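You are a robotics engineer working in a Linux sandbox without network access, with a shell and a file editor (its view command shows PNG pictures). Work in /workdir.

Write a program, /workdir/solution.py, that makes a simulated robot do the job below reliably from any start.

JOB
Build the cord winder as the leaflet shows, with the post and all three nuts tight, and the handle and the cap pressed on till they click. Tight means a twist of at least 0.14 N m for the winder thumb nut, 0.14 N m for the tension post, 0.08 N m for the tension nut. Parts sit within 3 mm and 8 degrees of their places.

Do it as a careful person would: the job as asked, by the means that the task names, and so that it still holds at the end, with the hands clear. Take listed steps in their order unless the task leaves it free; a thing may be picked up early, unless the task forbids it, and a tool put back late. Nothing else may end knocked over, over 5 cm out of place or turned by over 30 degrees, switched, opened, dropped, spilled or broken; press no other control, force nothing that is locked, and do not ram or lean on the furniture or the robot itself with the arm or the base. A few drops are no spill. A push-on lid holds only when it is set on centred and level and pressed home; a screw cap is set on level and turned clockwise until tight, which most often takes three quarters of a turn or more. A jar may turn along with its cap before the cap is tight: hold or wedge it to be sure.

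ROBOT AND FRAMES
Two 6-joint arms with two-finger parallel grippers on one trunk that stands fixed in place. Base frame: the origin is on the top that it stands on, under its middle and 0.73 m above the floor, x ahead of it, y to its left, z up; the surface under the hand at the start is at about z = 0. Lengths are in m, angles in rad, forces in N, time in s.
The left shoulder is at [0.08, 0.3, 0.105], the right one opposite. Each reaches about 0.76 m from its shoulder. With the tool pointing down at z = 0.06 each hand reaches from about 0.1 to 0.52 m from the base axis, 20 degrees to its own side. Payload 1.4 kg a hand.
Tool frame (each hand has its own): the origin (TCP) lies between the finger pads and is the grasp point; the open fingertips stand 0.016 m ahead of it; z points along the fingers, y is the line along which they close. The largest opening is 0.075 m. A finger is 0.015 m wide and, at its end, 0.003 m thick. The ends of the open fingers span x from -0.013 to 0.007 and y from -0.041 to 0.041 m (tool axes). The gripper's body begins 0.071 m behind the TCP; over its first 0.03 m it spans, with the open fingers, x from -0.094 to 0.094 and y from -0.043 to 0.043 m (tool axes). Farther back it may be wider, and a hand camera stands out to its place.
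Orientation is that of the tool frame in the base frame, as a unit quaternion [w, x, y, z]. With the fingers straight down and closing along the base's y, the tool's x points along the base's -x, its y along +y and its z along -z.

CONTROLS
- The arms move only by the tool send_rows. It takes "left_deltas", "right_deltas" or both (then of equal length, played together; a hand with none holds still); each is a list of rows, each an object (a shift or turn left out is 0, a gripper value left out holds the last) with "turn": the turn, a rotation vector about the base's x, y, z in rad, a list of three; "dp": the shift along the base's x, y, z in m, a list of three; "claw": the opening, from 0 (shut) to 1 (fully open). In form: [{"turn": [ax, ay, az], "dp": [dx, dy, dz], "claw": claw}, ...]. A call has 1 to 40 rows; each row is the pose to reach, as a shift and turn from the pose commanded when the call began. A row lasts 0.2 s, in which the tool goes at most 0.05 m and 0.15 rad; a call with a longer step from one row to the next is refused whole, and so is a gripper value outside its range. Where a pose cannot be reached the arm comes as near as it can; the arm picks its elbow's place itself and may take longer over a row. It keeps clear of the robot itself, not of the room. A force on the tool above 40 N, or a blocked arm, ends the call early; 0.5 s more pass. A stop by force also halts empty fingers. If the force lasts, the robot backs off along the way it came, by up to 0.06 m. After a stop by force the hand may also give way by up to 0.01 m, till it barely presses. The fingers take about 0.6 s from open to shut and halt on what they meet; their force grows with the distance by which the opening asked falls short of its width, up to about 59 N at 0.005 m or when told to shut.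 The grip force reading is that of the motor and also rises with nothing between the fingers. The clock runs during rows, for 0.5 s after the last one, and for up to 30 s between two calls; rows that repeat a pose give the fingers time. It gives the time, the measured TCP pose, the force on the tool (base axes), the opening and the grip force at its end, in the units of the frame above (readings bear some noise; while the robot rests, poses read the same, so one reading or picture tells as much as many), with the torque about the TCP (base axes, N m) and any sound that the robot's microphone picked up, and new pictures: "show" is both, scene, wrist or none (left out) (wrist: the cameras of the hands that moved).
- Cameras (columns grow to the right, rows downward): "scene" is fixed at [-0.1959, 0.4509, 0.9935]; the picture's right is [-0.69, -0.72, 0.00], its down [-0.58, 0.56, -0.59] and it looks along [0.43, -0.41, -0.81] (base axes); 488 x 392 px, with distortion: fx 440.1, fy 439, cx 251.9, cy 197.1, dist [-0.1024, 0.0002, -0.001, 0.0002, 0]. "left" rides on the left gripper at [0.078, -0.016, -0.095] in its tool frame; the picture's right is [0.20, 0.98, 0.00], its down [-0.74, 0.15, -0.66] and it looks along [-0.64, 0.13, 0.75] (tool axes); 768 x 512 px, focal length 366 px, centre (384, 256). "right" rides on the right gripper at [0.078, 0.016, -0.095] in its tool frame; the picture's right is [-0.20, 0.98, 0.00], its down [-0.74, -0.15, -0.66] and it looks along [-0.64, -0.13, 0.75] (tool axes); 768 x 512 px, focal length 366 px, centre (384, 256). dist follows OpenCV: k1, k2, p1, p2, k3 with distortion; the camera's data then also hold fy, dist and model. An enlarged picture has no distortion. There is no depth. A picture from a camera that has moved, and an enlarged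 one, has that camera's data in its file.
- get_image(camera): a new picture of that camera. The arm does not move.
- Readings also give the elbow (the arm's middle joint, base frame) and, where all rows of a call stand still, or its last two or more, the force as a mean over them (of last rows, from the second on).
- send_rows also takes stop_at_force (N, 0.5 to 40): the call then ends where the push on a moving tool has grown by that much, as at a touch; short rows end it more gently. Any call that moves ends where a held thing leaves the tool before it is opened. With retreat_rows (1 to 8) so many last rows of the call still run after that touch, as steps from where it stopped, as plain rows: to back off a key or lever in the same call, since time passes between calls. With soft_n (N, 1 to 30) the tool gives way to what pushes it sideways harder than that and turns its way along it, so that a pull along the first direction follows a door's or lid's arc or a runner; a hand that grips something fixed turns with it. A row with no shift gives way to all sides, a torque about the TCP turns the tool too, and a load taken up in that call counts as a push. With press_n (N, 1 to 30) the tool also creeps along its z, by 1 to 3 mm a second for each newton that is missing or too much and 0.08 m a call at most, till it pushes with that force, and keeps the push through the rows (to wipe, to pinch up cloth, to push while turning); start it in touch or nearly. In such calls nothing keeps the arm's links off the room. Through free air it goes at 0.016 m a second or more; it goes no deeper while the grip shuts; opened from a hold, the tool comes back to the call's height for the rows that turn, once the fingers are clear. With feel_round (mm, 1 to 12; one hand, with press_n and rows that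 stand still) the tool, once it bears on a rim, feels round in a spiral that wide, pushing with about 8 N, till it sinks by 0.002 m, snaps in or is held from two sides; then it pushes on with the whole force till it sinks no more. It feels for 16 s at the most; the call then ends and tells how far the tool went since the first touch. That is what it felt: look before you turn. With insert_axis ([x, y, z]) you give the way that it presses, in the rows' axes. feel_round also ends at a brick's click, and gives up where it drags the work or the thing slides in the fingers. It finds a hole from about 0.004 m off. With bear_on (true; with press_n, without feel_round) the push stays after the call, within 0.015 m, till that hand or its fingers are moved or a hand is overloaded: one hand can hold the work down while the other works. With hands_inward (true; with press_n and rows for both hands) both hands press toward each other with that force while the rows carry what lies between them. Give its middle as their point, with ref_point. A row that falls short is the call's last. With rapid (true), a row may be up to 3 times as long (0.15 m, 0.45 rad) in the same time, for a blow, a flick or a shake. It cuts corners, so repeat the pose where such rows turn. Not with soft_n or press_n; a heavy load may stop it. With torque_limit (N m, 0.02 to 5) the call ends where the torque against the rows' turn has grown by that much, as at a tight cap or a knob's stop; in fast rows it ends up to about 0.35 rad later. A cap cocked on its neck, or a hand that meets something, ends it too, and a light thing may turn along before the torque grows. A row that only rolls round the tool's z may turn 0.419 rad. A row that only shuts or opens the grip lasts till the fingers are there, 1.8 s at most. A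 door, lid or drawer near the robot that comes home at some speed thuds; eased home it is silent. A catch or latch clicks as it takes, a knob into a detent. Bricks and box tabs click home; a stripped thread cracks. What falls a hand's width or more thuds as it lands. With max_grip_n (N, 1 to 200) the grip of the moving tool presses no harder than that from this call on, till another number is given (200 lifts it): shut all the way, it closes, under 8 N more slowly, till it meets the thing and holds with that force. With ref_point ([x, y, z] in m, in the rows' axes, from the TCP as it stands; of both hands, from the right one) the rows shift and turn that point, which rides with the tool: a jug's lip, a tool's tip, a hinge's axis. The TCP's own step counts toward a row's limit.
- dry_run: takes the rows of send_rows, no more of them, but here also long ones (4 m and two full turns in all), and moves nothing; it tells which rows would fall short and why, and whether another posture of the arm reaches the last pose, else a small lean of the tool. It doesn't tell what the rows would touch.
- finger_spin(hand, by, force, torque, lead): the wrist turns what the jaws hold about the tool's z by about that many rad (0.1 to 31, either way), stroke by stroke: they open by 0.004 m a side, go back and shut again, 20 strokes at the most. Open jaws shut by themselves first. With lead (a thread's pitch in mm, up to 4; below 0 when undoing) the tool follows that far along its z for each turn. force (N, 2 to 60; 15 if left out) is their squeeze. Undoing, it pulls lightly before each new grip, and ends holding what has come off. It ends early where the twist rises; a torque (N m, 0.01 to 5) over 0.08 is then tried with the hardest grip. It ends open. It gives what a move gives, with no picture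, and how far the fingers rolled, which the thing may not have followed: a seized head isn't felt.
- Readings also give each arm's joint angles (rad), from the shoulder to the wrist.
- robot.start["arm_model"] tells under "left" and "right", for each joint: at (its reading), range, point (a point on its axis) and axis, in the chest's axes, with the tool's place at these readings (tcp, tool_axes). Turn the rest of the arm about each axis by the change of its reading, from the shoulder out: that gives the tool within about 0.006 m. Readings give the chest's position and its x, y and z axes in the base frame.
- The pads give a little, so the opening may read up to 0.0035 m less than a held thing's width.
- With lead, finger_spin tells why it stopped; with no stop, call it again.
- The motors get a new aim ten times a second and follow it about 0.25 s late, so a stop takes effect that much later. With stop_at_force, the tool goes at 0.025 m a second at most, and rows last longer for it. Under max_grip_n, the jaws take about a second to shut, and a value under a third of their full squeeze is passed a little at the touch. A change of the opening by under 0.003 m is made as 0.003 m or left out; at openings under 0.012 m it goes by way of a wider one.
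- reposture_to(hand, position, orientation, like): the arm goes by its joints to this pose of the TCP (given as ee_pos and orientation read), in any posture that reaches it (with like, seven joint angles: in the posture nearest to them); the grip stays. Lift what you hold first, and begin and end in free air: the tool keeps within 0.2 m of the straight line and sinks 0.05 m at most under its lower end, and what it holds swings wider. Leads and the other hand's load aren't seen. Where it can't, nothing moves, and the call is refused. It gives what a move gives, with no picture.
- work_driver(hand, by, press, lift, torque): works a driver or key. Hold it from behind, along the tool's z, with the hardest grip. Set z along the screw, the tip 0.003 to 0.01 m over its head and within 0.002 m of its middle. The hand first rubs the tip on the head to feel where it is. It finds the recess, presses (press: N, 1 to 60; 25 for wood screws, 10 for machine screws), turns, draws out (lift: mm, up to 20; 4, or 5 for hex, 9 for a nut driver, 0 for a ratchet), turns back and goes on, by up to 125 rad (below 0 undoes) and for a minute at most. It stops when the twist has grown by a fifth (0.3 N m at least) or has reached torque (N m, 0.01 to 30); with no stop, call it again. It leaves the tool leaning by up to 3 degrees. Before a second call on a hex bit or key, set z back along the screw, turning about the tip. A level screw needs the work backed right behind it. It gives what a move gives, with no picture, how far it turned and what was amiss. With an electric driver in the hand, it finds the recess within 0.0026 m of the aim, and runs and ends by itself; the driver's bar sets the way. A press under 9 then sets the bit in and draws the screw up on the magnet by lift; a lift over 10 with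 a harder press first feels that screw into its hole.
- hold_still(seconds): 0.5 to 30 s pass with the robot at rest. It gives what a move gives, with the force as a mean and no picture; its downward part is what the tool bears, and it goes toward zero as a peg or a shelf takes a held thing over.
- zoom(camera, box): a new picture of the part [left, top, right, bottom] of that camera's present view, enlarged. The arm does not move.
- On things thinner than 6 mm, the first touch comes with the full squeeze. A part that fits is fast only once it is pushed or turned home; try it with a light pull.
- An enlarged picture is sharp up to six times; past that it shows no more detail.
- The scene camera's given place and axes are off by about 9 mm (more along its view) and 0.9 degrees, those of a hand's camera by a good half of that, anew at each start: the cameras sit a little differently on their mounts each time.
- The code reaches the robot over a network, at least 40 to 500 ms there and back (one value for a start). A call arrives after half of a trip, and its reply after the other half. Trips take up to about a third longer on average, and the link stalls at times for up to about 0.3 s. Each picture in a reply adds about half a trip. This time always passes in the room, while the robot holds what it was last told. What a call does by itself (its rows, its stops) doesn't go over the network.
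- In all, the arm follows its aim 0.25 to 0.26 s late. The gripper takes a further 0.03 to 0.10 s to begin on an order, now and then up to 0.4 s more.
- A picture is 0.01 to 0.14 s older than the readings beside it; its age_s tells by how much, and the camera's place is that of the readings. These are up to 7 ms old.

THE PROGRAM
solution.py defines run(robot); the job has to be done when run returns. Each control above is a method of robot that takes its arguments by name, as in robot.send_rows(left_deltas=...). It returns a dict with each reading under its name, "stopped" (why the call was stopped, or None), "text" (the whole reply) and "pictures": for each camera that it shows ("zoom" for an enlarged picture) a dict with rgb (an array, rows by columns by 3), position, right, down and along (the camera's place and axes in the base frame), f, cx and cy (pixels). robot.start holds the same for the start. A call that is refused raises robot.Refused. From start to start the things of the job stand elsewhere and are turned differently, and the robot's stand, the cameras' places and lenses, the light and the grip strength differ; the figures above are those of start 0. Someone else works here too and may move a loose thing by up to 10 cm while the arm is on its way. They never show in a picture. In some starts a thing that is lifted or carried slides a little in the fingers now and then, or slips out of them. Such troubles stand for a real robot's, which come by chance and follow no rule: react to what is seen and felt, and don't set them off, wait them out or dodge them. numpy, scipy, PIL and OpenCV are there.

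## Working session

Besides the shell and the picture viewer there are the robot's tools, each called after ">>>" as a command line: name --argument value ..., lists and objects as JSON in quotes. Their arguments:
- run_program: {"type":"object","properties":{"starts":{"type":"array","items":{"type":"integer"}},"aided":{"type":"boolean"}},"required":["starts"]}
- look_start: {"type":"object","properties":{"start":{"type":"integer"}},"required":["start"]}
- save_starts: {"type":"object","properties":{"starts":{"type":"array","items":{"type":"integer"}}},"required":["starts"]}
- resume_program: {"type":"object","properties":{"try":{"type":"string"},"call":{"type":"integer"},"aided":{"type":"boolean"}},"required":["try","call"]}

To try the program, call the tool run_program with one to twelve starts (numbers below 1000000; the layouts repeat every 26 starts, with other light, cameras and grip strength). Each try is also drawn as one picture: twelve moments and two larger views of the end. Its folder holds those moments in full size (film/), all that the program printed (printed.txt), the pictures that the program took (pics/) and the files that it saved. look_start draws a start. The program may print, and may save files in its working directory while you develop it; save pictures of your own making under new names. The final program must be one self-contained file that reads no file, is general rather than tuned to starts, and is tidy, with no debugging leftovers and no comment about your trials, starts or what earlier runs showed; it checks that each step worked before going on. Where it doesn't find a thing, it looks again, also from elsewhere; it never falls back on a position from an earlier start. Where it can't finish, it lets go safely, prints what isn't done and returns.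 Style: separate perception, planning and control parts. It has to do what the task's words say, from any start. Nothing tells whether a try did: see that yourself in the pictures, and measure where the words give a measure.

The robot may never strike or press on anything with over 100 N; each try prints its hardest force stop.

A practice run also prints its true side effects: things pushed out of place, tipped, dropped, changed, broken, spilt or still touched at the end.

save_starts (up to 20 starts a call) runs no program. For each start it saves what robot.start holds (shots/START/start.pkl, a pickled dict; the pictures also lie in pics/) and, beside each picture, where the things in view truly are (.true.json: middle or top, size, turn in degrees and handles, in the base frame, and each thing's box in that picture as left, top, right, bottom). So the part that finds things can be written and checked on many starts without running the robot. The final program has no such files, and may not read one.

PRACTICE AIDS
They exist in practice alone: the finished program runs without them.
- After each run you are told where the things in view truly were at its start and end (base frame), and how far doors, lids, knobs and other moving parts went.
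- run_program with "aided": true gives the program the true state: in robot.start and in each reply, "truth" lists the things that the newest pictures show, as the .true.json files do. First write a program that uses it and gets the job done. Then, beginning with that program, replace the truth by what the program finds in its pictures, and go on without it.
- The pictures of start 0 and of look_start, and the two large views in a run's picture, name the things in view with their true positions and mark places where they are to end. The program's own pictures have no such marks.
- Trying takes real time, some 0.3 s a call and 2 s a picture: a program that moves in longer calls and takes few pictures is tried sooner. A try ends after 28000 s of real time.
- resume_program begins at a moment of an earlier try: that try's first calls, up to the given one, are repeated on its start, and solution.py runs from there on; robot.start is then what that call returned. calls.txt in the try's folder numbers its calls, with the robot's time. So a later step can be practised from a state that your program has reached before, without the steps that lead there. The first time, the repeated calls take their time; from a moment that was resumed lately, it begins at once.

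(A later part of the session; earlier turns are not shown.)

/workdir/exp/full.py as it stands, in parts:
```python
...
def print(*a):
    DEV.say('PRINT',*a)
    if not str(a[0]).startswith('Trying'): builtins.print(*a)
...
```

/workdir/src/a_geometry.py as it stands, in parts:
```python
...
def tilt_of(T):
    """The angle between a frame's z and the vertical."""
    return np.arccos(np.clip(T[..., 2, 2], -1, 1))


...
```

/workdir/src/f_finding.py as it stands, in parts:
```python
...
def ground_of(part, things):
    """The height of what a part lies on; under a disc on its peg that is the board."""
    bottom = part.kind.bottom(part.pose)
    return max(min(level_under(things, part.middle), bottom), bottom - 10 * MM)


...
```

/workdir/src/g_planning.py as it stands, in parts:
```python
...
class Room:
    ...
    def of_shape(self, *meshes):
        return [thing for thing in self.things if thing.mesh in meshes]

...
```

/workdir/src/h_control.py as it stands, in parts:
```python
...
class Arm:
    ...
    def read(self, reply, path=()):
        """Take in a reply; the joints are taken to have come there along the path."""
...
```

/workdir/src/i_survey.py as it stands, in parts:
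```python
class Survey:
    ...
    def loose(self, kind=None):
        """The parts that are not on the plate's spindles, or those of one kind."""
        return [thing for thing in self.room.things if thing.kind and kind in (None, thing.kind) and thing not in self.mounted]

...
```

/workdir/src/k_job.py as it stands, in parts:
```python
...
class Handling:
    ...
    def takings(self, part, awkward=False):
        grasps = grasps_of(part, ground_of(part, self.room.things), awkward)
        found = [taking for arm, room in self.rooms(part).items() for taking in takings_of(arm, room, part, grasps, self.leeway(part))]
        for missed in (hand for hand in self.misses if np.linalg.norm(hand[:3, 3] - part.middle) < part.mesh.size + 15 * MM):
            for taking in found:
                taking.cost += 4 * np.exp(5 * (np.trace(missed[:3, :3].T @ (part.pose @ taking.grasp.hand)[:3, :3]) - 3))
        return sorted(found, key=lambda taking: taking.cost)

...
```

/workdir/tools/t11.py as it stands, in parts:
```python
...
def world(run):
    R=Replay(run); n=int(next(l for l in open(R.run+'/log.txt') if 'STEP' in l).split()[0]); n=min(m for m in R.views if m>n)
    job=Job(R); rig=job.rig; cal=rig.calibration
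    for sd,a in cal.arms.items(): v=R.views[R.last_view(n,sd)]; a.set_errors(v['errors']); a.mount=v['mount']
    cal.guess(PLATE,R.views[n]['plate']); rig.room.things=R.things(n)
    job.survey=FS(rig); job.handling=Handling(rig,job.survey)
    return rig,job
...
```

```bash
cd /workdir && cat > /tmp/t.py <<'E'
__name__='x'
exec(open('/workdir/tools/t11.py').read())
for run in ['017_start27','017_start30','016_start8','017_start28']:
    rig,job=world(run); B=rig.room.of_shape(BOARD)[0].pose
    for p in job.survey.loose(DISC):
        builtins.print(run,(inv(B)@p.pose)[:3,3]*1e3,tilt_of(p.pose)/DEG,ground_of(p,rig.room.things)*1e3,len(job.handling.takings(p)),len(job.survey.loose(POST)))
E
python /tmp/t.py
```

```text
017_start27 [-52.  -40.8  23.3] 153.8224835032042 12.0 41 1
017_start27 [ 12.5 -40.7  30.1] 179.6683870757258 15.340286465589969 98 1
017_start30 [-53.8 -40.3  21.6] 161.7848153780226 12.0 231 1
017_start30 [ 11.3 -40.3  28. ] 178.96164842250312 13.159841561083402 256 1
016_start8 [ 12.7 -40.4  31.4] 178.2837678811738 16.42394982323908 237 1
016_start8 [-52.  -40.5  23.8] 151.57166458369727 12.0 96 1
017_start28 [-52.7 -41.8  17.6] 0.26318715972998474 12.0 131 1
017_start28 [ 12.3 -41.8  26.1] 179.40225625451967 12.0 106 1
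```

```bash
cd /workdir && rm -rf /tmp/src_018 && cp -r src /tmp/src_018 && rm -rf runs/013_*/pics runs/014_*/pics runs/015_*/pics
```

```text
(no output)
```

>>> run_program --starts '[52,53,55,56,57,58,59,60,61,62,63,64]' --aided true

```text
start 52: the program ran to its end; ended at 2877 s after 1351 calls; force stops 0; side effects: none; picture: runs/018_start52/film.png
truly, at the start (base frame, m): crank wheel middle [0.36, 0.375, 0.031], turned 93.0 degrees; idler gear middle [0.113, 0.041, 0.01], turned -129.0 degrees; reel pinion middle [0.378, -0.035, 0.035], turned 163.0 degrees; drive flange middle [0.37, -0.268, 0.006], turned -70.0 degrees; tension disc middle [0.254, -0.345, 0.02], turned -90.0 degrees; tension disc middle [0.254, -0.41, 0.023], turned -90.0 degrees; cord guide middle [0.37, -0.472, 0.041], turned -90.0 degrees; winder thumb nut middle [0.236, -0.456, 0.019], turned -66.0 degrees; idler cap middle [0.297, 0.078, 0.006], turned -105.0 degrees; crank handle middle [0.137, 0.191, 0.009], turned -176.0 degrees; winder thumb nut middle [0.432, -0.392, 0.007], turned 179.0 degrees; tension nut middle [0.19, -0.183, 0.007], turned 134.0 degrees; winder parts board middle [0.295, -0.398, 0.013], turned -90.0 degrees; cord winder leaflet middle [0.541, -0.149, 0.133], turned -86.0 degrees; cord cone middle [0.6, -0.43, 0.083], turned -90.0 degrees; cord cone middle [0.59, -0.545, 0.083], turned -90.0 degrees
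truly, at the end (base frame, m): crank wheel middle [0.278, -0.015, 0.047], turned -82.0 degrees; idler gear middle [0.28, -0.086, 0.026], turned 35.0 degrees; reel pinion middle [0.28, -0.126, 0.051], turned 164.0 degrees; drive flange middle [0.279, -0.126, 0.036], turned -16.0 degrees; reel core middle [0.279, -0.126, 0.058], turned 136.0 degrees; top flange middle [0.279, -0.126, 0.08], turned -50.0 degrees; tension disc middle [0.28, -0.188, 0.049], turned -31.0 degrees; tension disc middle [0.28, -0.188, 0.054], turned -31.0 degrees; tension spring middle [0.281, -0.188, 0.059], turned 130.0 degrees; cord guide middle [0.28, -0.232, 0.031], turned -90.0 degrees; winder thumb nut middle [0.28, -0.126, 0.094], turned -43.0 degrees; idler cap middle [0.28, -0.085, 0.042], turned -116.0 degrees; crank handle middle [0.273, 0.024, 0.072], turned 140.0 degrees; winder thumb nut middle [0.28, -0.025, 0.062], turned -19.0 degrees; tension post middle [0.28, -0.188, 0.041], turned -172.0 degrees; tension nut middle [0.28, -0.188, 0.073], turned 129.0 degrees
The cord winder is built.
cpu 633 mem 240

start 53: the program ran to its end; ended at 2545 s after 1450 calls; force stops 0; side effects: cw guide is still touched; picture: runs/018_start53/film.png
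truly, at the start (base frame, m): crank wheel middle [0.102, -0.07, 0.031], turned 89.0 degrees; idler gear middle [0.333, 0.093, 0.01], turned 161.0 degrees; reel pinion middle [0.206, -0.173, 0.035], turned -104.0 degrees; drive flange middle [0.312, 0.058, 0.013], turned -89.0 degrees; reel core middle [0.57, -0.46, 0.022], turned -1.0 degrees; top flange middle [0.346, -0.311, 0.006], turned 0.0 degrees; tension disc middle [0.494, -0.276, 0.02], turned -45.0 degrees; tension disc middle [0.54, -0.322, 0.023], turned -45.0 degrees; tension spring middle [0.564, -0.107, 0.007], turned 134.0 degrees; cord guide middle [0.666, -0.284, 0.041], turned -45.0 degrees; winder thumb nut middle [0.442, -0.408, 0.007], turned 175.0 degrees; idler cap middle [0.155, 0.051, 0.006], turned -141.0 degrees; crank handle middle [0.188, 0.127, 0.009], turned -146.0 degrees; winder thumb nut middle [0.247, -0.227, 0.007], turned 170.0 degrees; tension post middle [0.695, -0.231, 0.009], turned -49.0 degrees; winder parts board middle [0.56, -0.285, 0.013], turned -45.0 degrees
truly, at the end (base frame, m): crank wheel middle [0.279, -0.025, 0.047], turned -43.0 degrees; idler gear middle [0.329, -0.074, 0.026], turned -144.0 degrees; reel pinion middle [0.357, -0.103, 0.051], turned -165.0 degrees; drive flange middle [0.358, -0.103, 0.036], turned -46.0 degrees; reel core middle [0.358, -0.103, 0.058], turned 48.0 degrees; top flange middle [0.357, -0.103, 0.08], turned 77.0 degrees; tension disc middle [0.402, -0.147, 0.049], turned -16.0 degrees; tension disc middle [0.402, -0.147, 0.054], turned 1.0 degrees; tension spring middle [0.401, -0.147, 0.059], turned 148.0 degrees; cord guide middle [0.432, -0.178, 0.047], turned -40.0 degrees; winder thumb nut middle [0.286, -0.032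, 0.062], turned -121.0 degrees; crank handle middle [0.25, 0.002, 0.072], turned 142.0 degrees; winder thumb nut middle [0.358, -0.103, 0.094], turned 84.0 degrees; tension post middle [0.402, -0.147, 0.041], turned -162.0 degrees; tension nut middle [0.679, -0.129, 0.007], turned -86.0 degrees; winder parts board middle [0.56, -0.285, 0.013], turned -45.0 degrees
Traceback (most recent call last):
  File "/workdir/src/h_control.py", line 90, in command
    reply = self.robot.send_rows(**{self.side + "_deltas": deltas}, **options)
  File "/workdir/tools/dev.py", line 20, in call
    if s._n>1450 or time.time()-s._t>6000: raise RuntimeError("dev cap")
                                           ^^^^^^^^^^^^^^^^^^^^^^^^^^^^^
RuntimeError: dev cap
cpu 181 mem 219

start 55: the program ran to its end; ended at 2273 s after 1004 calls; force stops 0; side effects: none; picture: runs/018_start55/film.png
truly, at the start (base frame, m): crank wheel middle [0.103, 0.128, 0.031], turned 107.0 degrees; idler gear middle [0.173, -0.13, 0.01], turned 106.0 degrees; reel pinion middle [0.295, -0.032, 0.035], turned 18.0 degrees; drive flange middle [0.293, -0.38, 0.006], turned 142.0 degrees; reel core middle [0.504, -0.306, 0.022], turned 123.0 degrees; top flange middle [0.412, -0.577, 0.006], turned 71.0 degrees; tension disc middle [0.494, -0.418, 0.02], turned -45.0 degrees; tension disc middle [0.54, -0.464, 0.023], turned -45.0 degrees; cord guide middle [0.666, -0.426, 0.041], turned -45.0 degrees; winder thumb nut middle [0.168, -0.294, 0.007], turned -103.0 degrees; idler cap middle [-0.048, -0.181, 0.006], turned -170.0 degrees; crank handle middle [0.16, -0.224, 0.009], turned -92.0 degrees; winder thumb nut middle [0.305, -0.3, 0.007], turned -148.0 degrees; tension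 post middle [0.454, -0.434, 0.021], turned -2.0 degrees; tension nut middle [0.635, -0.274, 0.007], turned 155.0 degrees; cord winder leaflet middle [0.528, -0.032, 0.133], turned -45.0 degrees
truly, at the end (base frame, m): crank wheel middle [0.278, -0.167, 0.047], turned -40.0 degrees; idler gear middle [0.329, -0.216, 0.026], turned -132.0 degrees; reel pinion middle [0.358, -0.245, 0.051], turned -4.0 degrees; drive flange middle [0.357, -0.244, 0.036], turned 114.0 degrees; reel core middle [0.357, -0.244, 0.058], turned 139.0 degrees; top flange middle [0.357, -0.244, 0.08], turned 117.0 degrees; tension disc middle [0.402, -0.289, 0.049], turned 118.0 degrees; tension disc middle [0.402, -0.289, 0.054], turned -2.0 degrees; tension spring middle [0.401, -0.289, 0.059], turned 165.0 degrees; cord guide middle [0.433, -0.32, 0.031], turned 135.0 degrees; winder thumb nut middle [0.358, -0.245, 0.094], turned 168.0 degrees; idler cap middle [0.329, -0.216, 0.042], turned 100.0 degrees; crank handle middle [0.249, -0.141, 0.072], turned -85.0 degrees; winder thumb nut middle [0.286, -0.173, 0.062], turned -102.0 degrees; tension post middle [0.402, -0.288, 0.041], turned -99.0 degrees; tension nut middle [0.402, -0.288, 0.073], turned 151.0 degrees
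The cord winder is built.
cpu 184 mem 223

start 56: the program ran to its end; ended at 2130 s after 1122 calls; force stops 0; side effects: none; picture: runs/018_start56/film.png
truly, at the start (base frame, m): crank wheel middle [0.252, 0.383, 0.031], turned 65.0 degrees; idler gear middle [0.439, 0.475, 0.01], turned 138.0 degrees; reel pinion middle [0.137, 0.162, 0.035], turned -167.0 degrees; drive flange middle [0.25, 0.145, 0.021], turned 152.0 degrees; reel core middle [0.128, 0.082, 0.022], turned 178.0 degrees; top flange middle [0.257, -0.285, 0.006], turned 102.0 degrees; tension disc middle [0.254, -0.095, 0.02], turned -90.0 degrees; tension spring middle [0.424, -0.102, 0.007], turned 77.0 degrees; cord guide middle [0.37, -0.222, 0.041], turned -90.0 degrees; winder thumb nut middle [0.409, -0.021, 0.007], turned -179.0 degrees; idler cap middle [0.194, 0.22, 0.006], turned 131.0 degrees; crank handle middle [0.346, 0.441, 0.009], turned -169.0 degrees; winder thumb nut middle [0.111, -0.004, 0.007], turned -37.0 degrees; tension post middle [0.124, -0.228, 0.009], turned -87.0 degrees; tension nut middle [0.121, -0.179, 0.007], turned 168.0 degrees; cord winder leaflet middle [0.545, 0.158, 0.133], turned -87.0 degrees
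truly, at the end (base frame, m): crank wheel middle [0.28, 0.235, 0.047], turned -88.0 degrees; idler gear middle [0.28, 0.164, 0.026], turned -86.0 degrees; drive flange middle [0.28, 0.125, 0.036], turned 40.0 degrees; reel core middle [0.28, 0.125, 0.058], turned 148.0 degrees; top flange middle [0.28, 0.124, 0.08], turned -45.0 degrees; tension disc middle [0.28, 0.062, 0.049], turned 71.0 degrees; tension disc middle [0.28, 0.062, 0.054], turned 71.0 degrees; tension spring middle [0.281, 0.062, 0.059], turned -177.0 degrees; cord guide middle [0.28, 0.018, 0.031], turned -89.0 degrees; winder thumb nut middle [0.28, 0.225, 0.062], turned 66.0 degrees; crank handle middle [0.278, 0.275, 0.072], turned 102.0 degrees; winder thumb nut middle [0.28, 0.124, 0.094], turned -9.0 degrees; tension post middle [0.28, 0.062, 0.041], turned -93.0 degrees; tension nut middle [0.28, 0.062, 0.073], turned 130.0 degrees; winder parts board middle [0.295, -0.147, 0.013], turned -90.0 degrees; cord winder leaflet middle [0.545, 0.158, 0.133], turned -87.0 degrees
The cord winder is built.
cpu 204 mem 221

start 57: the program ran to its end; ended at 3051 s after 1231 calls; force stops 1, the hardest at 49 N; side effects: none; picture: runs/018_start57/film.png
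truly, at the start (base frame, m): crank wheel middle [0.508, 0.08, 0.031], turned -153.0 degrees; idler gear middle [0.093, -0.112, 0.01], turned -144.0 degrees; reel pinion middle [0.225, -0.123, 0.035], turned 146.0 degrees; drive flange middle [0.418, -0.695, 0.006], turned -14.0 degrees; reel core middle [0.5, -0.67, 0.022], turned 164.0 degrees; top flange middle [0.406, -0.446, 0.014], turned -125.0 degrees; tension disc middle [0.304, -0.495, 0.02], turned -90.0 degrees; tension disc middle [0.304, -0.56, 0.023], turned -90.0 degrees; cord guide middle [0.42, -0.622, 0.041], turned -90.0 degrees; winder thumb nut middle [0.41, -0.53, 0.019], turned 37.0 degrees; idler cap middle [0.189, 0.04, 0.006], turned -4.0 degrees; crank handle middle [0.291, -0.033, 0.009], turned 56.0 degrees; winder thumb nut middle [0.244, -0.493, 0.019], turned -133.0 degrees; tension post middle [0.326, -0.312, 0.023], turned 105.0 degrees; tension nut middle [0.338, -0.679, 0.007], turned -118.0 degrees; winder parts board middle [0.345, -0.548, 0.013], turned -90.0 degrees
truly, at the end (base frame, m): crank wheel middle [0.33, -0.186, 0.047], turned 89.0 degrees; idler gear middle [0.33, -0.236, 0.026], turned -26.0 degrees; reel pinion middle [0.33, -0.276, 0.051], turned 153.0 degrees; drive flange middle [0.418, -0.695, 0.006], turned -14.0 degrees; reel core middle [0.5, -0.67, 0.022], turned 164.0 degrees; top flange middle [0.406, -0.446, 0.014], turned -125.0 degrees; tension disc middle [0.304, -0.495, 0.02], turned -90.0 degrees; tension disc middle [0.304, -0.56, 0.023], turned -90.0 degrees; tension spring middle [0.263, -0.394, 0.005], turned 99.0 degrees; cord guide middle [0.42, -0.622, 0.041], turned -90.0 degrees; winder thumb nut middle [0.41, -0.53, 0.019],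 turned 37.0 degrees; idler cap middle [0.189, 0.04, 0.006], turned -4.0 degrees; crank handle middle [0.351, -0.154, 0.044], turned 6.0 degrees; winder thumb nut middle [0.244, -0.493, 0.019], turned -133.0 degrees; tension post middle [0.147, -0.536, 0.009], turned 120.0 degrees; tension nut middle [0.338, -0.679, 0.007], turned -118.0 degrees
Not done: crank handle, idler cap, thumb nut on the crank wheel, drive flange, reel core, top flange, thumb nut on the reel, tension post, lower tension disc, upper tension disc, tension spring, cord guide, tension nut
cpu 577 mem 254

start 58: the program ran to its end; ended at 2567 s after 1269 calls; force stops 0; side effects: none; picture: runs/018_start58/film.png
truly, at the start (base frame, m): crank wheel middle [0.058, 0.137, 0.031], turned 179.0 degrees; idler gear middle [0.163, 0.036, 0.01], turned 123.0 degrees; reel pinion middle [0.25, 0.203, 0.035], turned -5.0 degrees; drive flange middle [0.435, -0.124, 0.02], turned -148.0 degrees; reel core middle [0.396, -0.04, 0.022], turned -11.0 degrees; top flange middle [0.641, -0.484, 0.006], turned -5.0 degrees; tension disc middle [0.494, -0.276, 0.02], turned -45.0 degrees; tension disc middle [0.54, -0.322, 0.023], turned -45.0 degrees; cord guide middle [0.666, -0.284, 0.041], turned -45.0 degrees; winder thumb nut middle [0.54, -0.474, 0.007], turned 80.0 degrees; idler cap middle [0.231, 0.104, 0.006], turned -1.0 degrees; crank handle middle [0.233, -0.066, 0.009], turned 154.0 degrees; winder thumb nut middle [0.689, -0.359, 0.007], turned -27.0 degrees; tension post middle [0.4, -0.251, 0.009], turned -157.0 degrees; tension nut middle [0.178, -0.191, 0.007], turned -156.0 degrees; winder parts board middle [0.56, -0.285, 0.013], turned -45.0 degrees
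truly, at the end (base frame, m): crank wheel middle [0.278, -0.025, 0.047], turned -42.0 degrees; idler gear middle [0.329, -0.074, 0.026], turned 70.0 degrees; reel pinion middle [0.358, -0.103, 0.051], turned 44.0 degrees; drive flange middle [0.357, -0.103, 0.036], turned 165.0 degrees; reel core middle [0.357, -0.103, 0.058], turned -11.0 degrees; top flange middle [0.358, -0.103, 0.08], turned 38.0 degrees; tension disc middle [0.402, -0.147, 0.049], turned -16.0 degrees; tension disc middle [0.402, -0.147, 0.054], turned 134.0 degrees; tension spring middle [0.402, -0.147, 0.059], turned 14.0 degrees; cord guide middle [0.433, -0.178, 0.031], turned -44.0 degrees; winder thumb nut middle [0.286, -0.032, 0.062], turned 129.0 degrees; idler cap middle [0.329, -0.075, 0.042], turned -31.0 degrees; crank handle middle [0.249, 0.001, 0.072], turned 166.0 degrees; winder thumb nut middle [0.358, -0.103, 0.094], turned 33.0 degrees; tension post middle [0.402, -0.147, 0.041], turned -87.0 degrees; tension nut middle [0.402, -0.147, 0.073], turned 9.0 degrees
The cord winder is built.
cpu 216 mem 223

start 59: the program ran to its end; ended at 2429 s after 1450 calls; force stops 0; side effects: cw nut1 is still touched; picture: runs/018_start59/film.png
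truly, at the start (base frame, m): crank wheel middle [0.446, -0.05, 0.031], turned -137.0 degrees; idler gear middle [0.161, 0.059, 0.01], turned -82.0 degrees; reel pinion middle [0.314, 0.075, 0.035], turned 172.0 degrees; drive flange middle [0.523, -0.459, 0.006], turned -98.0 degrees; reel core middle [0.569, -0.177, 0.022], turned 73.0 degrees; top flange middle [0.395, -0.249, 0.006], turned 95.0 degrees; tension disc middle [0.527, -0.292, 0.02], turned -53.0 degrees; tension disc middle [0.566, -0.344, 0.023], turned -53.0 degrees; tension spring middle [0.38, -0.327, 0.007], turned 138.0 degrees; cord guide middle [0.696, -0.323, 0.041], turned -53.0 degrees; winder thumb nut middle [0.491, -0.116, 0.007], turned 173.0 degrees; idler cap middle [0.266, 0.103, 0.006], turned -155.0 degrees; crank handle middle [0.119, 0.122, 0.009], turned -63.0 degrees; winder thumb nut middle [0.34, -0.299, 0.007], turned 158.0 degrees; tension post middle [0.391, -0.128, 0.023], turned 27.0 degrees; tension nut middle [0.266, -0.15, 0.007], turned -62.0 degrees
truly, at the end (base frame, m): crank wheel middle [0.28, -0.023, 0.047], turned -50.0 degrees; idler gear middle [0.329, -0.075, 0.026], turned 93.0 degrees; reel pinion middle [0.358, -0.103, 0.051], turned 163.0 degrees; drive flange middle [0.523, -0.459, 0.006], turned -98.0 degrees; reel core middle [0.569, -0.177, 0.022], turned 73.0 degrees; top flange middle [0.395, -0.249, 0.006], turned 95.0 degrees; tension disc middle [0.527, -0.292, 0.02], turned -53.0 degrees; tension disc middle [0.566, -0.344, 0.023], turned -53.0 degrees; cord guide middle [0.696, -0.323, 0.041], turned -53.0 degrees; winder thumb nut middle [0.491, -0.116, 0.007], turned 173.0 degrees; idler cap middle [0.329, -0.075, 0.042], turned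 45.0 degrees; crank handle middle [0.254, 0.007, 0.072], turned -88.0 degrees; winder thumb nut middle [0.29, -0.028, 0.082], turned -102.0 degrees; tension post middle [0.145, -0.063, 0.009], turned 61.0 degrees; tension nut middle [0.266, -0.15, 0.007], turned -62.0 degrees; cord winder leaflet middle [0.538, 0.097, 0.133], turned -44.0 degrees
Traceback (most recent call last):
  File "/workdir/src/h_control.py", line 90, in command
    reply = self.robot.send_rows(**{self.side + "_deltas": deltas}, **options)
  File "/workdir/tools/dev.py", line 20, in call
    if s._n>1450 or time.time()-s._t>6000: raise RuntimeError("dev cap")
                                           ^^^^^^^^^^^^^^^^^^^^^^^^^^^^^
RuntimeError: dev cap
cpu 175 mem 221

start 60: the program ran to its end; ended at 2247 s after 1085 calls; force stops 0; side effects: none; picture: runs/018_start60/film.png
truly, at the start (base frame, m): idler gear middle [0.443, 0.298, 0.01], turned 120.0 degrees; reel pinion middle [0.442, 0.171, 0.035], turned -73.0 degrees; drive flange middle [0.238, -0.147, 0.017], turned 169.0 degrees; reel core middle [0.367, 0.213, 0.036], turned 112.0 degrees; top flange middle [0.448, 0.093, 0.006], turned 120.0 degrees; tension disc middle [0.321, -0.116, 0.02], turned -99.0 degrees; tension disc middle [0.31, -0.18, 0.023], turned -99.0 degrees; cord guide middle [0.415, -0.26, 0.041], turned -99.0 degrees; winder thumb nut middle [0.154, -0.161, 0.007], turned 40.0 degrees; crank handle middle [0.358, 0.427, 0.009], turned -55.0 degrees; winder thumb nut middle [0.387, -0.312, 0.01], turned 165.0 degrees; tension post middle [0.434, -0.306, 0.009], turned -107.0 degrees; tension nut middle [0.112, 0.118, 0.007], turned -38.0 degrees; winder parts board middle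 [0.353, -0.174, 0.013], turned -99.0 degrees; cord cone middle [0.64, -0.295, 0.083], turned -90.0 degrees; cord winder leaflet middle [0.61, 0.132, 0.133], turned -88.0 degrees
truly, at the end (base frame, m): crank wheel middle [0.33, 0.235, 0.047], turned -92.0 degrees; idler gear middle [0.33, 0.164, 0.026], turned -77.0 degrees; drive flange middle [0.33, 0.125, 0.036], turned -98.0 degrees; top flange middle [0.33, 0.125, 0.08], turned 109.0 degrees; tension disc middle [0.33, 0.062, 0.049], turned -92.0 degrees; tension disc middle [0.33, 0.062, 0.054], turned 85.0 degrees; tension spring middle [0.33, 0.062, 0.059], turned 6.0 degrees; cord guide middle [0.33, 0.018, 0.031], turned -90.0 degrees; winder thumb nut middle [0.33, 0.124, 0.094], turned -134.0 degrees; crank handle middle [0.331, 0.275, 0.072], turned -118.0 degrees; winder thumb nut middle [0.33, 0.225, 0.062], turned -1.0 degrees; tension post middle [0.33, 0.062, 0.041], turned 93.0 degrees; tension nut middle [0.33, 0.062, 0.073], turned 173.0 degrees; winder parts board middle [0.352, -0.175, 0.013], turned -99.0 degrees; cord winder leaflet middle [0.61, 0.132, 0.133], turned -88.0 degrees
The cord winder is built.
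cpu 244 mem 220

start 61: the program ran to its end; ended at 2164 s after 1075 calls; force stops 0; side effects: none; picture: runs/018_start61/film.png
truly, at the start (base frame, m): crank wheel middle [0.323, 0.26, 0.031], turned -113.0 degrees; idler gear middle [0.167, 0.113, 0.01], turned -22.0 degrees; reel pinion middle [0.108, -0.06, 0.035], turned -118.0 degrees; drive flange middle [0.167, -0.236, 0.006], turned -87.0 degrees; reel core middle [0.198, -0.578, 0.017], turned 83.0 degrees; top flange middle [0.481, -0.416, 0.006], turned -31.0 degrees; tension disc middle [0.211, -0.384, 0.02], turned -95.0 degrees; tension disc middle [0.205, -0.449, 0.023], turned -95.0 degrees; cord guide middle [0.314, -0.521, 0.041], turned -95.0 degrees; idler cap middle [0.277, 0.147, 0.006], turned 147.0 degrees; crank handle middle [0.329, 0.111, 0.009], turned 13.0 degrees; winder thumb nut middle [0.347, -0.092, 0.007], turned -128.0 degrees; tension post middle [0.356, -0.132, 0.009], turned 37.0 degrees; tension nut middle [0.281, -0.146, 0.021], turned -95.0 degrees; cord winder leaflet middle [0.551, -0.123, 0.133], turned -92.0 degrees; winder parts board middle [0.247, -0.44, 0.013], turned -95.0 degrees
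truly, at the end (base frame, m): crank wheel middle [0.28, -0.015, 0.047], turned -90.0 degrees; idler gear middle [0.28, -0.086, 0.026], turned 136.0 degrees; reel pinion middle [0.28, -0.126, 0.051], turned 150.0 degrees; drive flange middle [0.28, -0.125, 0.036], turned 89.0 degrees; reel core middle [0.28, -0.125, 0.058], turned 91.0 degrees; top flange middle [0.28, -0.125, 0.08], turned -117.0 degrees; tension disc middle [0.28, -0.188, 0.049], turned 137.0 degrees; tension disc middle [0.28, -0.188, 0.054], turned -32.0 degrees; tension spring middle [0.28, -0.187, 0.059], turned 66.0 degrees; cord guide middle [0.28, -0.232, 0.031], turned -89.0 degrees; winder thumb nut middle [0.28, -0.025, 0.062], turned -143.0 degrees; idler cap middle [0.28, -0.085, 0.042], turned -139.0 degrees; crank handle middle [0.28, 0.025, 0.072], turned -165.0 degrees; winder thumb nut middle [0.28, -0.126, 0.094], turned 124.0 degrees; tension post middle [0.28, -0.188, 0.041], turned -51.0 degrees; tension nut middle [0.28, -0.188, 0.073], turned -140.0 degrees
The cord winder is built.
cpu 179 mem 226

start 62: the program ran to its end; ended at 1203 s after 601 calls; force stops 0; side effects: none; picture: runs/018_start62/film.png
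truly, at the start (base frame, m): crank wheel middle [0.086, 0.109, 0.031], turned -11.0 degrees; idler gear middle [0.355, 0.036, 0.01], turned 64.0 degrees; reel pinion middle [-0.055, 0.158, 0.035], turned 80.0 degrees; drive flange middle [0.744, -0.226, 0.006], turned -50.0 degrees; reel core middle [0.484, -0.113, 0.022], turned 43.0 degrees; tension disc middle [0.494, -0.276, 0.02], turned -45.0 degrees; tension disc middle [0.54, -0.322, 0.023], turned -45.0 degrees; tension spring middle [0.682, -0.209, 0.007], turned 5.0 degrees; cord guide middle [0.666, -0.284, 0.041], turned -45.0 degrees; winder thumb nut middle [0.383, -0.356, 0.007], turned -70.0 degrees; idler cap middle [0.094, -0.098, 0.006], turned -14.0 degrees; crank handle middle [0.175, -0.118, 0.009], turned 38.0 degrees; winder thumb nut middle [0.436, -0.091, 0.007], turned -124.0 degrees; tension post middle [0.451, -0.396, 0.009], turned -126.0 degrees; tension nut middle [0.509, -0.16, 0.007], turned -85.0 degrees; winder parts board middle [0.56, -0.285, 0.013], turned -45.0 degrees
truly, at the end (base frame, m): crank wheel middle [0.279, -0.024, 0.047], turned -45.0 degrees; idler gear middle [0.329, -0.074, 0.026], turned 38.0 degrees; reel pinion middle [0.358, -0.103, 0.051], turned 97.0 degrees; drive flange middle [0.744, -0.226, 0.006], turned -50.0 degrees; reel core middle [0.484, -0.113, 0.022], turned 43.0 degrees; top flange middle [0.255, -0.189, 0.006], turned -12.0 degrees; tension disc middle [0.489, -0.272, 0.02], turned -48.0 degrees; tension disc middle [0.532, -0.321, 0.023], turned -49.0 degrees; tension spring middle [0.363, -0.269, 0.005], turned -112.0 degrees; cord guide middle [0.365, -0.473, 0.009], turned 121.0 degrees; winder thumb nut middle [0.383, -0.356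, 0.007], turned -70.0 degrees; idler cap middle [0.329, -0.075, 0.042], turned 109.0 degrees; crank handle middle [0.251, 0.003, 0.072], turned -169.0 degrees; winder thumb nut middle [0.286, -0.032, 0.062], turned 144.0 degrees; tension post middle [0.451, -0.396, 0.009], turned -126.0 degrees; tension nut middle [0.509, -0.16, 0.007], turned -85.0 degrees
Not done: drive flange, reel core, top flange, thumb nut on the reel, tension post, lower tension disc, upper tension disc, tension spring, cord guide, tension nut
cpu 224 mem 220

start 63: the program ran to its end; ended at 2036 s after 1059 calls; force stops 0; side effects: none; picture: runs/018_start63/film.png
truly, at the start (base frame, m): crank wheel middle [0.262, 0.19, 0.031], turned 157.0 degrees; idler gear middle [0.15, -0.209, 0.01], turned 5.0 degrees; reel pinion middle [-0.038, 0.148, 0.035], turned 157.0 degrees; drive flange middle [0.441, -0.022, 0.006], turned 122.0 degrees; reel core middle [0.36, -0.351, 0.022], turned 36.0 degrees; top flange middle [0.693, -0.372, 0.006], turned -133.0 degrees; tension disc middle [0.494, -0.276, 0.02], turned -45.0 degrees; tension disc middle [0.54, -0.322, 0.023], turned -45.0 degrees; tension spring middle [0.427, -0.26, 0.007], turned 117.0 degrees; cord guide middle [0.666, -0.284, 0.041], turned -45.0 degrees; winder thumb nut middle [0.475, -0.192, 0.007], turned 31.0 degrees; idler cap middle [0.132, 0.086, 0.006], turned 106.0 degrees; crank handle middle [0.204, -0.119, 0.009], turned 58.0 degrees; winder thumb nut middle [0.31, -0.177, 0.007], turned -85.0 degrees; tension post middle [0.512, -0.141, 0.009], turned -175.0 degrees; tension nut middle [0.365, -0.416, 0.007], turned -90.0 degrees
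truly, at the end (base frame, m): crank wheel middle [0.276, -0.033, 0.047], turned 4.0 degrees; idler gear middle [0.329, -0.075, 0.026], turned 148.0 degrees; reel pinion middle [0.358, -0.103, 0.051], turned -22.0 degrees; drive flange middle [0.358, -0.103, 0.036], turned 98.0 degrees; reel core middle [0.358, -0.103, 0.058], turned 34.0 degrees; top flange middle [0.358, -0.103, 0.08], turned -80.0 degrees; tension disc middle [0.402, -0.147, 0.049], turned 133.0 degrees; tension disc middle [0.402, -0.147, 0.054], turned 133.0 degrees; tension spring middle [0.402, -0.146, 0.059], turned -62.0 degrees; cord guide middle [0.433, -0.178, 0.031], turned -44.0 degrees; winder thumb nut middle [0.358, -0.103, 0.094], turned -13.0 degrees; idler cap middle [0.329, -0.075, 0.042], turned 71.0 degrees; crank handle middle [0.237, -0.036, 0.072], turned 176.0 degrees; winder thumb nut middle [0.286, -0.032, 0.062], turned 113.0 degrees; tension post middle [0.402, -0.147, 0.041], turned -81.0 degrees; tension nut middle [0.402, -0.147, 0.073], turned -54.0 degrees
The cord winder is built.
cpu 191 mem 217

start 64: the program ran to its end; ended at 2298 s after 1236 calls; force stops 0; side effects: none; picture: runs/018_start64/film.png
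truly, at the start (base frame, m): crank wheel middle [0.241, 0.193, 0.031], turned -24.0 degrees; idler gear middle [0.123, -0.126, 0.01], turned -49.0 degrees; reel pinion middle [0.376, -0.056, 0.035], turned 116.0 degrees; drive flange middle [0.449, -0.35, 0.006], turned 79.0 degrees; reel core middle [0.337, -0.312, 0.036], turned 142.0 degrees; top flange middle [0.266, -0.398, 0.009], turned -119.0 degrees; tension disc middle [0.304, -0.495, 0.02], turned -90.0 degrees; tension disc middle [0.304, -0.56, 0.023], turned -90.0 degrees; cord guide middle [0.42, -0.622, 0.041], turned -90.0 degrees; winder thumb nut middle [0.419, -0.657, 0.007], turned 141.0 degrees; idler cap middle [0.333, 0.204, 0.006], turned -75.0 degrees; crank handle middle [0.552, 0.065, 0.009], turned -2.0 degrees; winder thumb nut middle [0.195, -0.538, 0.007], turned -179.0 degrees; tension post middle [0.333, -0.708, 0.009], turned -39.0 degrees; tension nut middle [0.563, -0.547, 0.007], turned -165.0 degrees; winder parts board middle [0.345, -0.548, 0.013], turned -90.0 degrees
truly, at the end (base frame, m): crank wheel middle [0.33, -0.165, 0.047], turned -89.0 degrees; idler gear middle [0.33, -0.236, 0.026], turned 64.0 degrees; drive flange middle [0.329, -0.276, 0.036], turned 116.0 degrees; reel core middle [0.329, -0.275, 0.058], turned 162.0 degrees; top flange middle [0.33, -0.275, 0.08], turned 141.0 degrees; tension disc middle [0.33, -0.338, 0.049], turned 110.0 degrees; tension disc middle [0.33, -0.338, 0.054], turned 160.0 degrees; tension spring middle [0.33, -0.339, 0.059], turned -76.0 degrees; cord guide middle [0.33, -0.382, 0.031], turned -90.0 degrees; winder thumb nut middle [0.33, -0.276, 0.094], turned -164.0 degrees; idler cap middle [0.33, -0.235, 0.042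], turned 130.0 degrees; crank handle middle [0.329, -0.125, 0.072], turned 155.0 degrees; winder thumb nut middle [0.33, -0.175, 0.062], turned 77.0 degrees; tension post middle [0.33, -0.338, 0.041], turned -139.0 degrees; tension nut middle [0.33, -0.338, 0.073], turned 163.0 degrees; winder parts board middle [0.345, -0.547, 0.013], turned -90.0 degrees
The cord winder is built.
cpu 236 mem 253
```

```bash
cd /workdir; for r in runs/018_*; do echo "== $r"; grep "PRINT" $r/log.txt | cut -c1-130 | awk '{n=$1; $1=""; $2=""; sub("Trying again, as ",""); c[$0]++; if(!($0 in f)){f[$0]=n; o[++k]=$0}} END{for(i=1;i<=k;i++) print "  ",f[o[i]],"x"c[o[i]],o[i]}'; done
```

```text
== runs/018_start52
   910 x3   the fingers did not close on the cord guide
   1062 x2   the cord guide is not where it was
   1195 x1   the cord guide does not go on
   1351 x1   The cord winder is built.
== runs/018_start53
   241 x1   the idler cap is not where it was
   996 x3   the cord guide does not go on
== runs/018_start55
   792 x1   the right arm cannot reach that far
   1004 x1   The cord winder is built.
== runs/018_start56
   717 x1   the fingers did not close on the tension post
   739 x1   the tension post is not where it was
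   1122 x1   The cord winder is built.
== runs/018_start57
   414 x7   the crank handle cannot be found
   728 x1   the right arm was stopped: stopped in row 2 (right hand): the force on the tool passed its limit at 49
   1231 x1   Not done: crank handle, idler cap, thumb nut on the crank wheel, drive flange, reel core, top flange, thumb nut on the
== runs/018_start58
   250 x3   the fingers met something over the crank handle
   378 x1   the thumb nut is not where it was
   1102 x1   the cord guide does not go on
   1269 x1   The cord winder is built.
== runs/018_start59
   237 x1   the left arm was stopped: stopped in row 8 (left hand): the held thing left the tool; the commanded po
   239 x1   the crank handle has slipped out
   500 x1   the idler cap does not go on
   742 x4   the thumb nut on the crank wheel does not go on
== runs/018_start60
   890 x2   the left arm cannot reach that far
   909 x1   the right arm cannot reach that far
   1085 x1   The cord winder is built.
== runs/018_start61
   884 x1   the right arm cannot reach that far
   1075 x1   The cord winder is built.
== runs/018_start62
   101 x1   there is no free way for the right arm
   275 x1   the fingers met something over the crank handle
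   285 x2   the right arm cannot reach that far
   493 x1   the tension spring is not where it was
   562 x14   the left arm was stopped: out of reach
   601 x1   Not done: drive flange, reel core, top flange, thumb nut on the reel, tension post, lower tension disc, upper tension d
== runs/018_start63
   102 x1   there is no free way for the right arm
   888 x1   the right arm cannot reach that far
   1059 x1   The cord winder is built.
== runs/018_start64
   932 x2   the right arm cannot reach that far
   1016 x1   the fingers did not close on the tension spring
   1236 x1   The cord winder is built.
```

```bash
cd /workdir && grep STEP runs/018_start53/log.txt | cut -c1-60 | tr '\n' ';'; echo; sed -n '/STEP cord guide/,$p' runs/018_start53/log.txt | grep -v "riddle\| search \|stroke\|twist \|board sup\|colour" | cut -c1-190 | head -60
```

```text
  83 STEP reel pinion t 223 cpu 83; 113 STEP idler gear t 296 cpu 90; 149 STEP crank wheel t 356 cpu 95; 185 STEP crank handle t 414 cpu 100; 234 STEP idler cap t 489 cpu 105; 277 STEP thumb nut on the crank wheel t 564 cpu 113; 375 STEP drive flange t 803 cpu 117; 439 STEP reel core t 902 cpu 128; 468 STEP top flange t 948 cpu 131; 502 STEP thumb nut on the reel t 998 cpu 134; 606 STEP tension post t 1252 cpu 138; 746 STEP lower tension disc t 1547 cpu 152; 776 STEP upper tension disc t 1590 cpu 155; 801 STEP tension spring t 1624 cpu 157; 827 STEP cord guide t 1664 cpu 160;
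 827 STEP cord guide t 1664 cpu 160
 830  inspect cord guide right [ 669.1 -294.3   40.9] 0/z12/0.87/1.00 0/z12/0.87/0.99 0/z12/0.87/0.99 lead 0.61
 830  plan 6.2 ('right', 52) 
 833   refit sup 0.97 [-0.34  0.77  0.07] doubt 1.9
 835   touch below 26.2 None [ 0.2 -0.2  0.7]
 836   closed gap 7.9 of 8.0 [-0.23  0.29 -0.5 ] [ 1.2 -0.8  0.3]
 840   load sup 0.71 [-1.6 -1.   1.6  3.1  3.5  3. ]
 840   hover lean 55 gap 7.6 [ 0.45  0.46  0.59  0.1  -0.1   0.05] true z 54 (est 53.4) tilt 1 yaw -46
 845   gate 12.0 try 0 droop -0.0 [-0.   0.1 14.5] [2.5 1.2 9.3] [-0.7 -1.4  3.3] true z 41 (est 40.5) tilt 4 yaw -41
 852   gate 12.0 try 1 droop 3.5 [-0.4  0.1 15.7] [ 1.5  0.2 10.8] [-1.   0.4  1.2] true z 42 (est 42.0) tilt 3 yaw -41
 859   gate 12.0 try 2 droop 4.6 [-1.3 -0.  16.8] [1.9 0.6 9.7] [-0.7  0.3  1. ] true z 41 (est 40.9) tilt 3 yaw -41
 863   gate 12.0 try 3 droop 2.9 [-0.3  0.2 16.5] [ 2.1  0.3 10.6] [ 0.6 -0.4  1.2] true z 42 (est 41.8) tilt 3 yaw -41
 868   gate 12.0 try 4 droop 3.6 [-0.2  0.2 16.8] [ 1.9  0.2 10.7] [-1.  -0.1  1.1] true z 42 (est 41.9) tilt 3 yaw -41
 875   gate 12.0 try 5 droop 3.9 [-1.3 -0.5 15.2] [0.6 0.2 9.9] [-0.5 -0.6  1.6] true z 41 (est 41.1) tilt 3 yaw -41
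 879   load sup 0.77 [-0.1  0.   0.3  1.  -0.3  0.9]
 879   hover lean 55 gap 7.6 [ 0.14 -0.28  0.05  0.04 -0.07  0.03] true z 51 (est 50.2) tilt 2 yaw -41
 883   gate 12.0 try 0 droop -0.1 [ 0.  -0.4 14.4] [ 3.3  0.6 11.4] [-0.5 -0.3  2.2] true z 43 (est 42.1) tilt 3 yaw -40
 888   gate 12.0 try 1 droop 4.3 [-0.3  0.  16.5] [ 2.6  0.9 11.5] [-1.1  0.1  1. ] true z 43 (est 42.2) tilt 3 yaw -40
 895   gate 12.0 try 2 droop 4.2 [-1.9  0.  14.8] [ 2.8  0.7 11.4] [0.4 0.  1.5] true z 43 (est 42.1) tilt 3 yaw -40
 899   gate 12.0 try 3 droop 3.3 [ 0.2 -0.2 16.9] [ 3.1  0.6 11. ] [0.2 0.  1.6] true z 42 (est 41.7) tilt 3 yaw -40
 906   gate 12.0 try 4 droop 3.4 [ 1.2  0.2 16.9] [ 3.2  0.4 10.8] [-0.9  0.7  1.8] true z 42 (est 41.5) tilt 3 yaw -40
 911   gate 12.0 try 5 droop 3.2 [-0.5 -0.1 16.7] [ 3.   0.8 10.9] [-0.1 -0.3  1.8] true z 42 (est 41.6) tilt 3 yaw -40
 915   load sup 0.75 [-0.08 -0.09  0.12  0.54 -0.16  0.45]
 915   hover lean 55 gap 7.6 [ 0.16 -0.4   0.16  0.07 -0.02 -0.02] true z 54 (est 53.8) tilt 2 yaw -40
 922   gate 12.0 try 0 droop 0.8 [-1.2  0.2 15.4] [ 3.1  1.  11.4] [-0.2 -1.4  3.1] true z 43 (est 42.2) tilt 3 yaw -39
 929   gate 12.0 try 1 droop 4.1 [-0.1 -0.  15.9] [ 2.5  0.7 11.4] [0.7 0.4 1.8] true z 43 (est 42.2) tilt 3 yaw -39
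 934   gate 12.0 try 2 droop 4.1 [-0.  -0.  15.7] [ 2.9 -0.1 11.3] [0.4 0.  2. ] true z 43 (est 42.1) tilt 3 yaw -39
 940   gate 12.0 try 3 droop 4.3 [ 0.   0.2 16.3] [ 2.4  0.5 11.5] [ 0.2 -0.9  0.8] true z 43 (est 42.2) tilt 3 yaw -39
 947   gate 12.0 try 4 droop 3.0 [ 0.9 -0.4 15.6] [ 3.   0.8 11.4] [ 0.8 -0.7  2.3] true z 43 (est 42.2) tilt 3 yaw -39
 954   gate 12.0 try 5 droop 3.8 [ 0.5  0.1 16.4] [ 2.9  0.1 11. ] [-0.3  0.1  1.7] true z 42 (est 41.8) tilt 3 yaw -39
 958   load sup 0.71 [-0.04 -0.09  0.04  0.49  0.06  0.33]
 958   hover lean 55 gap 7.9 [-0.19  0.58  0.05  0.03  0.03  0.13] true z 54 (est 53.7) tilt 2 yaw -39
 965   gate 12.0 try 0 droop 0.3 [ 1.9  0.3 16.7] [ 3.1  2.  10.4] [-1.2 -1.4  2.5] true z 41 (est 41.1) tilt 3 yaw -38
 972   gate 12.0 try 1 droop 3.7 [-0.   0.4 16. ] [ 2.   1.9 11.1] [0.4 0.5 2.9] true z 42 (est 41.8) tilt 3 yaw -38
 977   gate 12.0 try 2 droop 3.9 [-0.3  0.2 15.3] [ 2.3  1.1 11.6] [ 0.7 -0.3  1.5] true z 43 (est 42.3) tilt 3 yaw -38
 984   gate 12.0 try 3 droop 5.2 [-0.3  0.6 17.1] [ 1.8  1.  10.9] [ 0.  -0.4  1.1] true z 42 (est 41.6) tilt 3 yaw -38
 990   gate 12.0 try 4 droop 3.7 [ 0.4  0.3 16. ] [ 2.3  0.1 11.5] [ 1.  -0.7  2.1] true z 43 (est 42.2) tilt 3 yaw -38
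 995   gate 12.0 try 5 droop 3.0 [-0.3 -0.  15.2] [ 2.1  1.1 11.6] [-1.   0.3  1.4] true z 43 (est 42.3) tilt 3 yaw -38
 996 PRINT Trying again, as the cord guide does not go on
1001   load sup 0.83 [-1.6 -0.4  0.7  2.2 -7.8  1.5]
1012  inspect cord guide right [ 399.5 -399.7    9.1] 90/z-1/0.86/1.00 90/z-1/0.85/0.98 90/z-1/0.85/0.98 90/z-1/0.85/0.98 88/z-1/0.54/0.36 lead 0.49
1012  plan 5.4 ('right', 54) 
1015   refit sup 0.96 [-0.93  0.98 -0.99] doubt 1.4
1018   touch below 1.5 -0.26 [-3.1 -0.9  5.1]
1020   closed gap 7.9 of 8.0 [ 0.5 -0.2  1.1] [-1.2  0.3 -0.3]
1025   load sup 0.66 [-0.7 -0.8  2.2  3.8  1.1  2.7]
1025   hover lean 56 gap 7.9 [ 0.65  0.15  0.9   0.15 -0.09  0.03] true z 52 (est 52.6) tilt 0 yaw -45
1032   gate 12.0 try 0 droop 0.2 [-1.3 -0.4 12.4] [0.8 0.1 9.7] [-0.5  0.2  1.7] true z 41 (est 41.2) tilt 1 yaw -40
1036   gate 12.0 try 1 droop 3.5 [-0.2  0.  16.2] [0.2 0.4 9.7] [-1.9 -0.8  3.5] true z 41 (est 41.2) tilt 1 yaw -40
1040   gate 12.0 try 2 droop 3.3 [-0.5 -0.1 14.9] [0.6 1.5 9.9] [-1.4 -1.6  2.9] true z 41 (est 41.4) tilt 1 yaw -40
1044   gate 12.0 try 3 droop 4.2 [ 0.4 -0.3 16.2] [-0.4  0.6  9.5] [-0.6 -0.3  2.6] true z 41 (est 41.0) tilt 1 yaw -40
1051   gate 12.0 try 4 droop 4.2 [-1.3  0.9 15.9] [-0.2 -0.1  9.7] [-2.  -2.9  5.4] true z 41 (est 41.2) tilt 1 yaw -40
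1055   gate 12.0 try 5 droop 4.6 [ 0.  -0.  15.4] [ 1.  -0.5 10.2] [-1.8 -2.9  6.1] true z 42 (est 41.7) tilt 1 yaw -40
1059   load sup 0.66 [-0.11  0.04  0.06 -0.07 -0.27  0.12]
1059   hover lean 55 gap 7.9 [ 0.35 -0.14  0.4   0.09 -0.06 -0.01] true z 50 (est 49.9) tilt 1 yaw -40
1062   gate 12.0 try 0 droop -0.7 [ 0.  -0.3 12.7] [ 1.2  1.2 10. ] [-3.6 -1.9  4.5] true z 41 (est 41.0) tilt 1 yaw -40
1069   gate 12.0 try 1 droop 4.3 [-1.5  1.1 16.5] [ 0.7  1.2 10.2] [-1.6 -2.1  3.1] true z 41 (est 41.2) tilt 1 yaw -40
1076   gate 12.0 try 2 droop 4.0 [ 0.4 -0.3 16.5] [ 1.3  0.8 10.2] [-1.   0.1  2.6] true z 41 (est 41.3) tilt 1 yaw -40
1083   gate 12.0 try 3 droop 4.4 [-1.9 -0.  15.1] [ 0.2  0.4 10. ] [-1.6 -2.2  5.3] true z 41 (est 41.0) tilt 0 yaw -40
1088   gate 12.0 try 4 droop 4.4 [-0.1 -0.2 17.2] [ 0.1  2.2 10.2] [-1.2 -1.1  3.7] true z 41 (est 41.2) tilt 1 yaw -40
```

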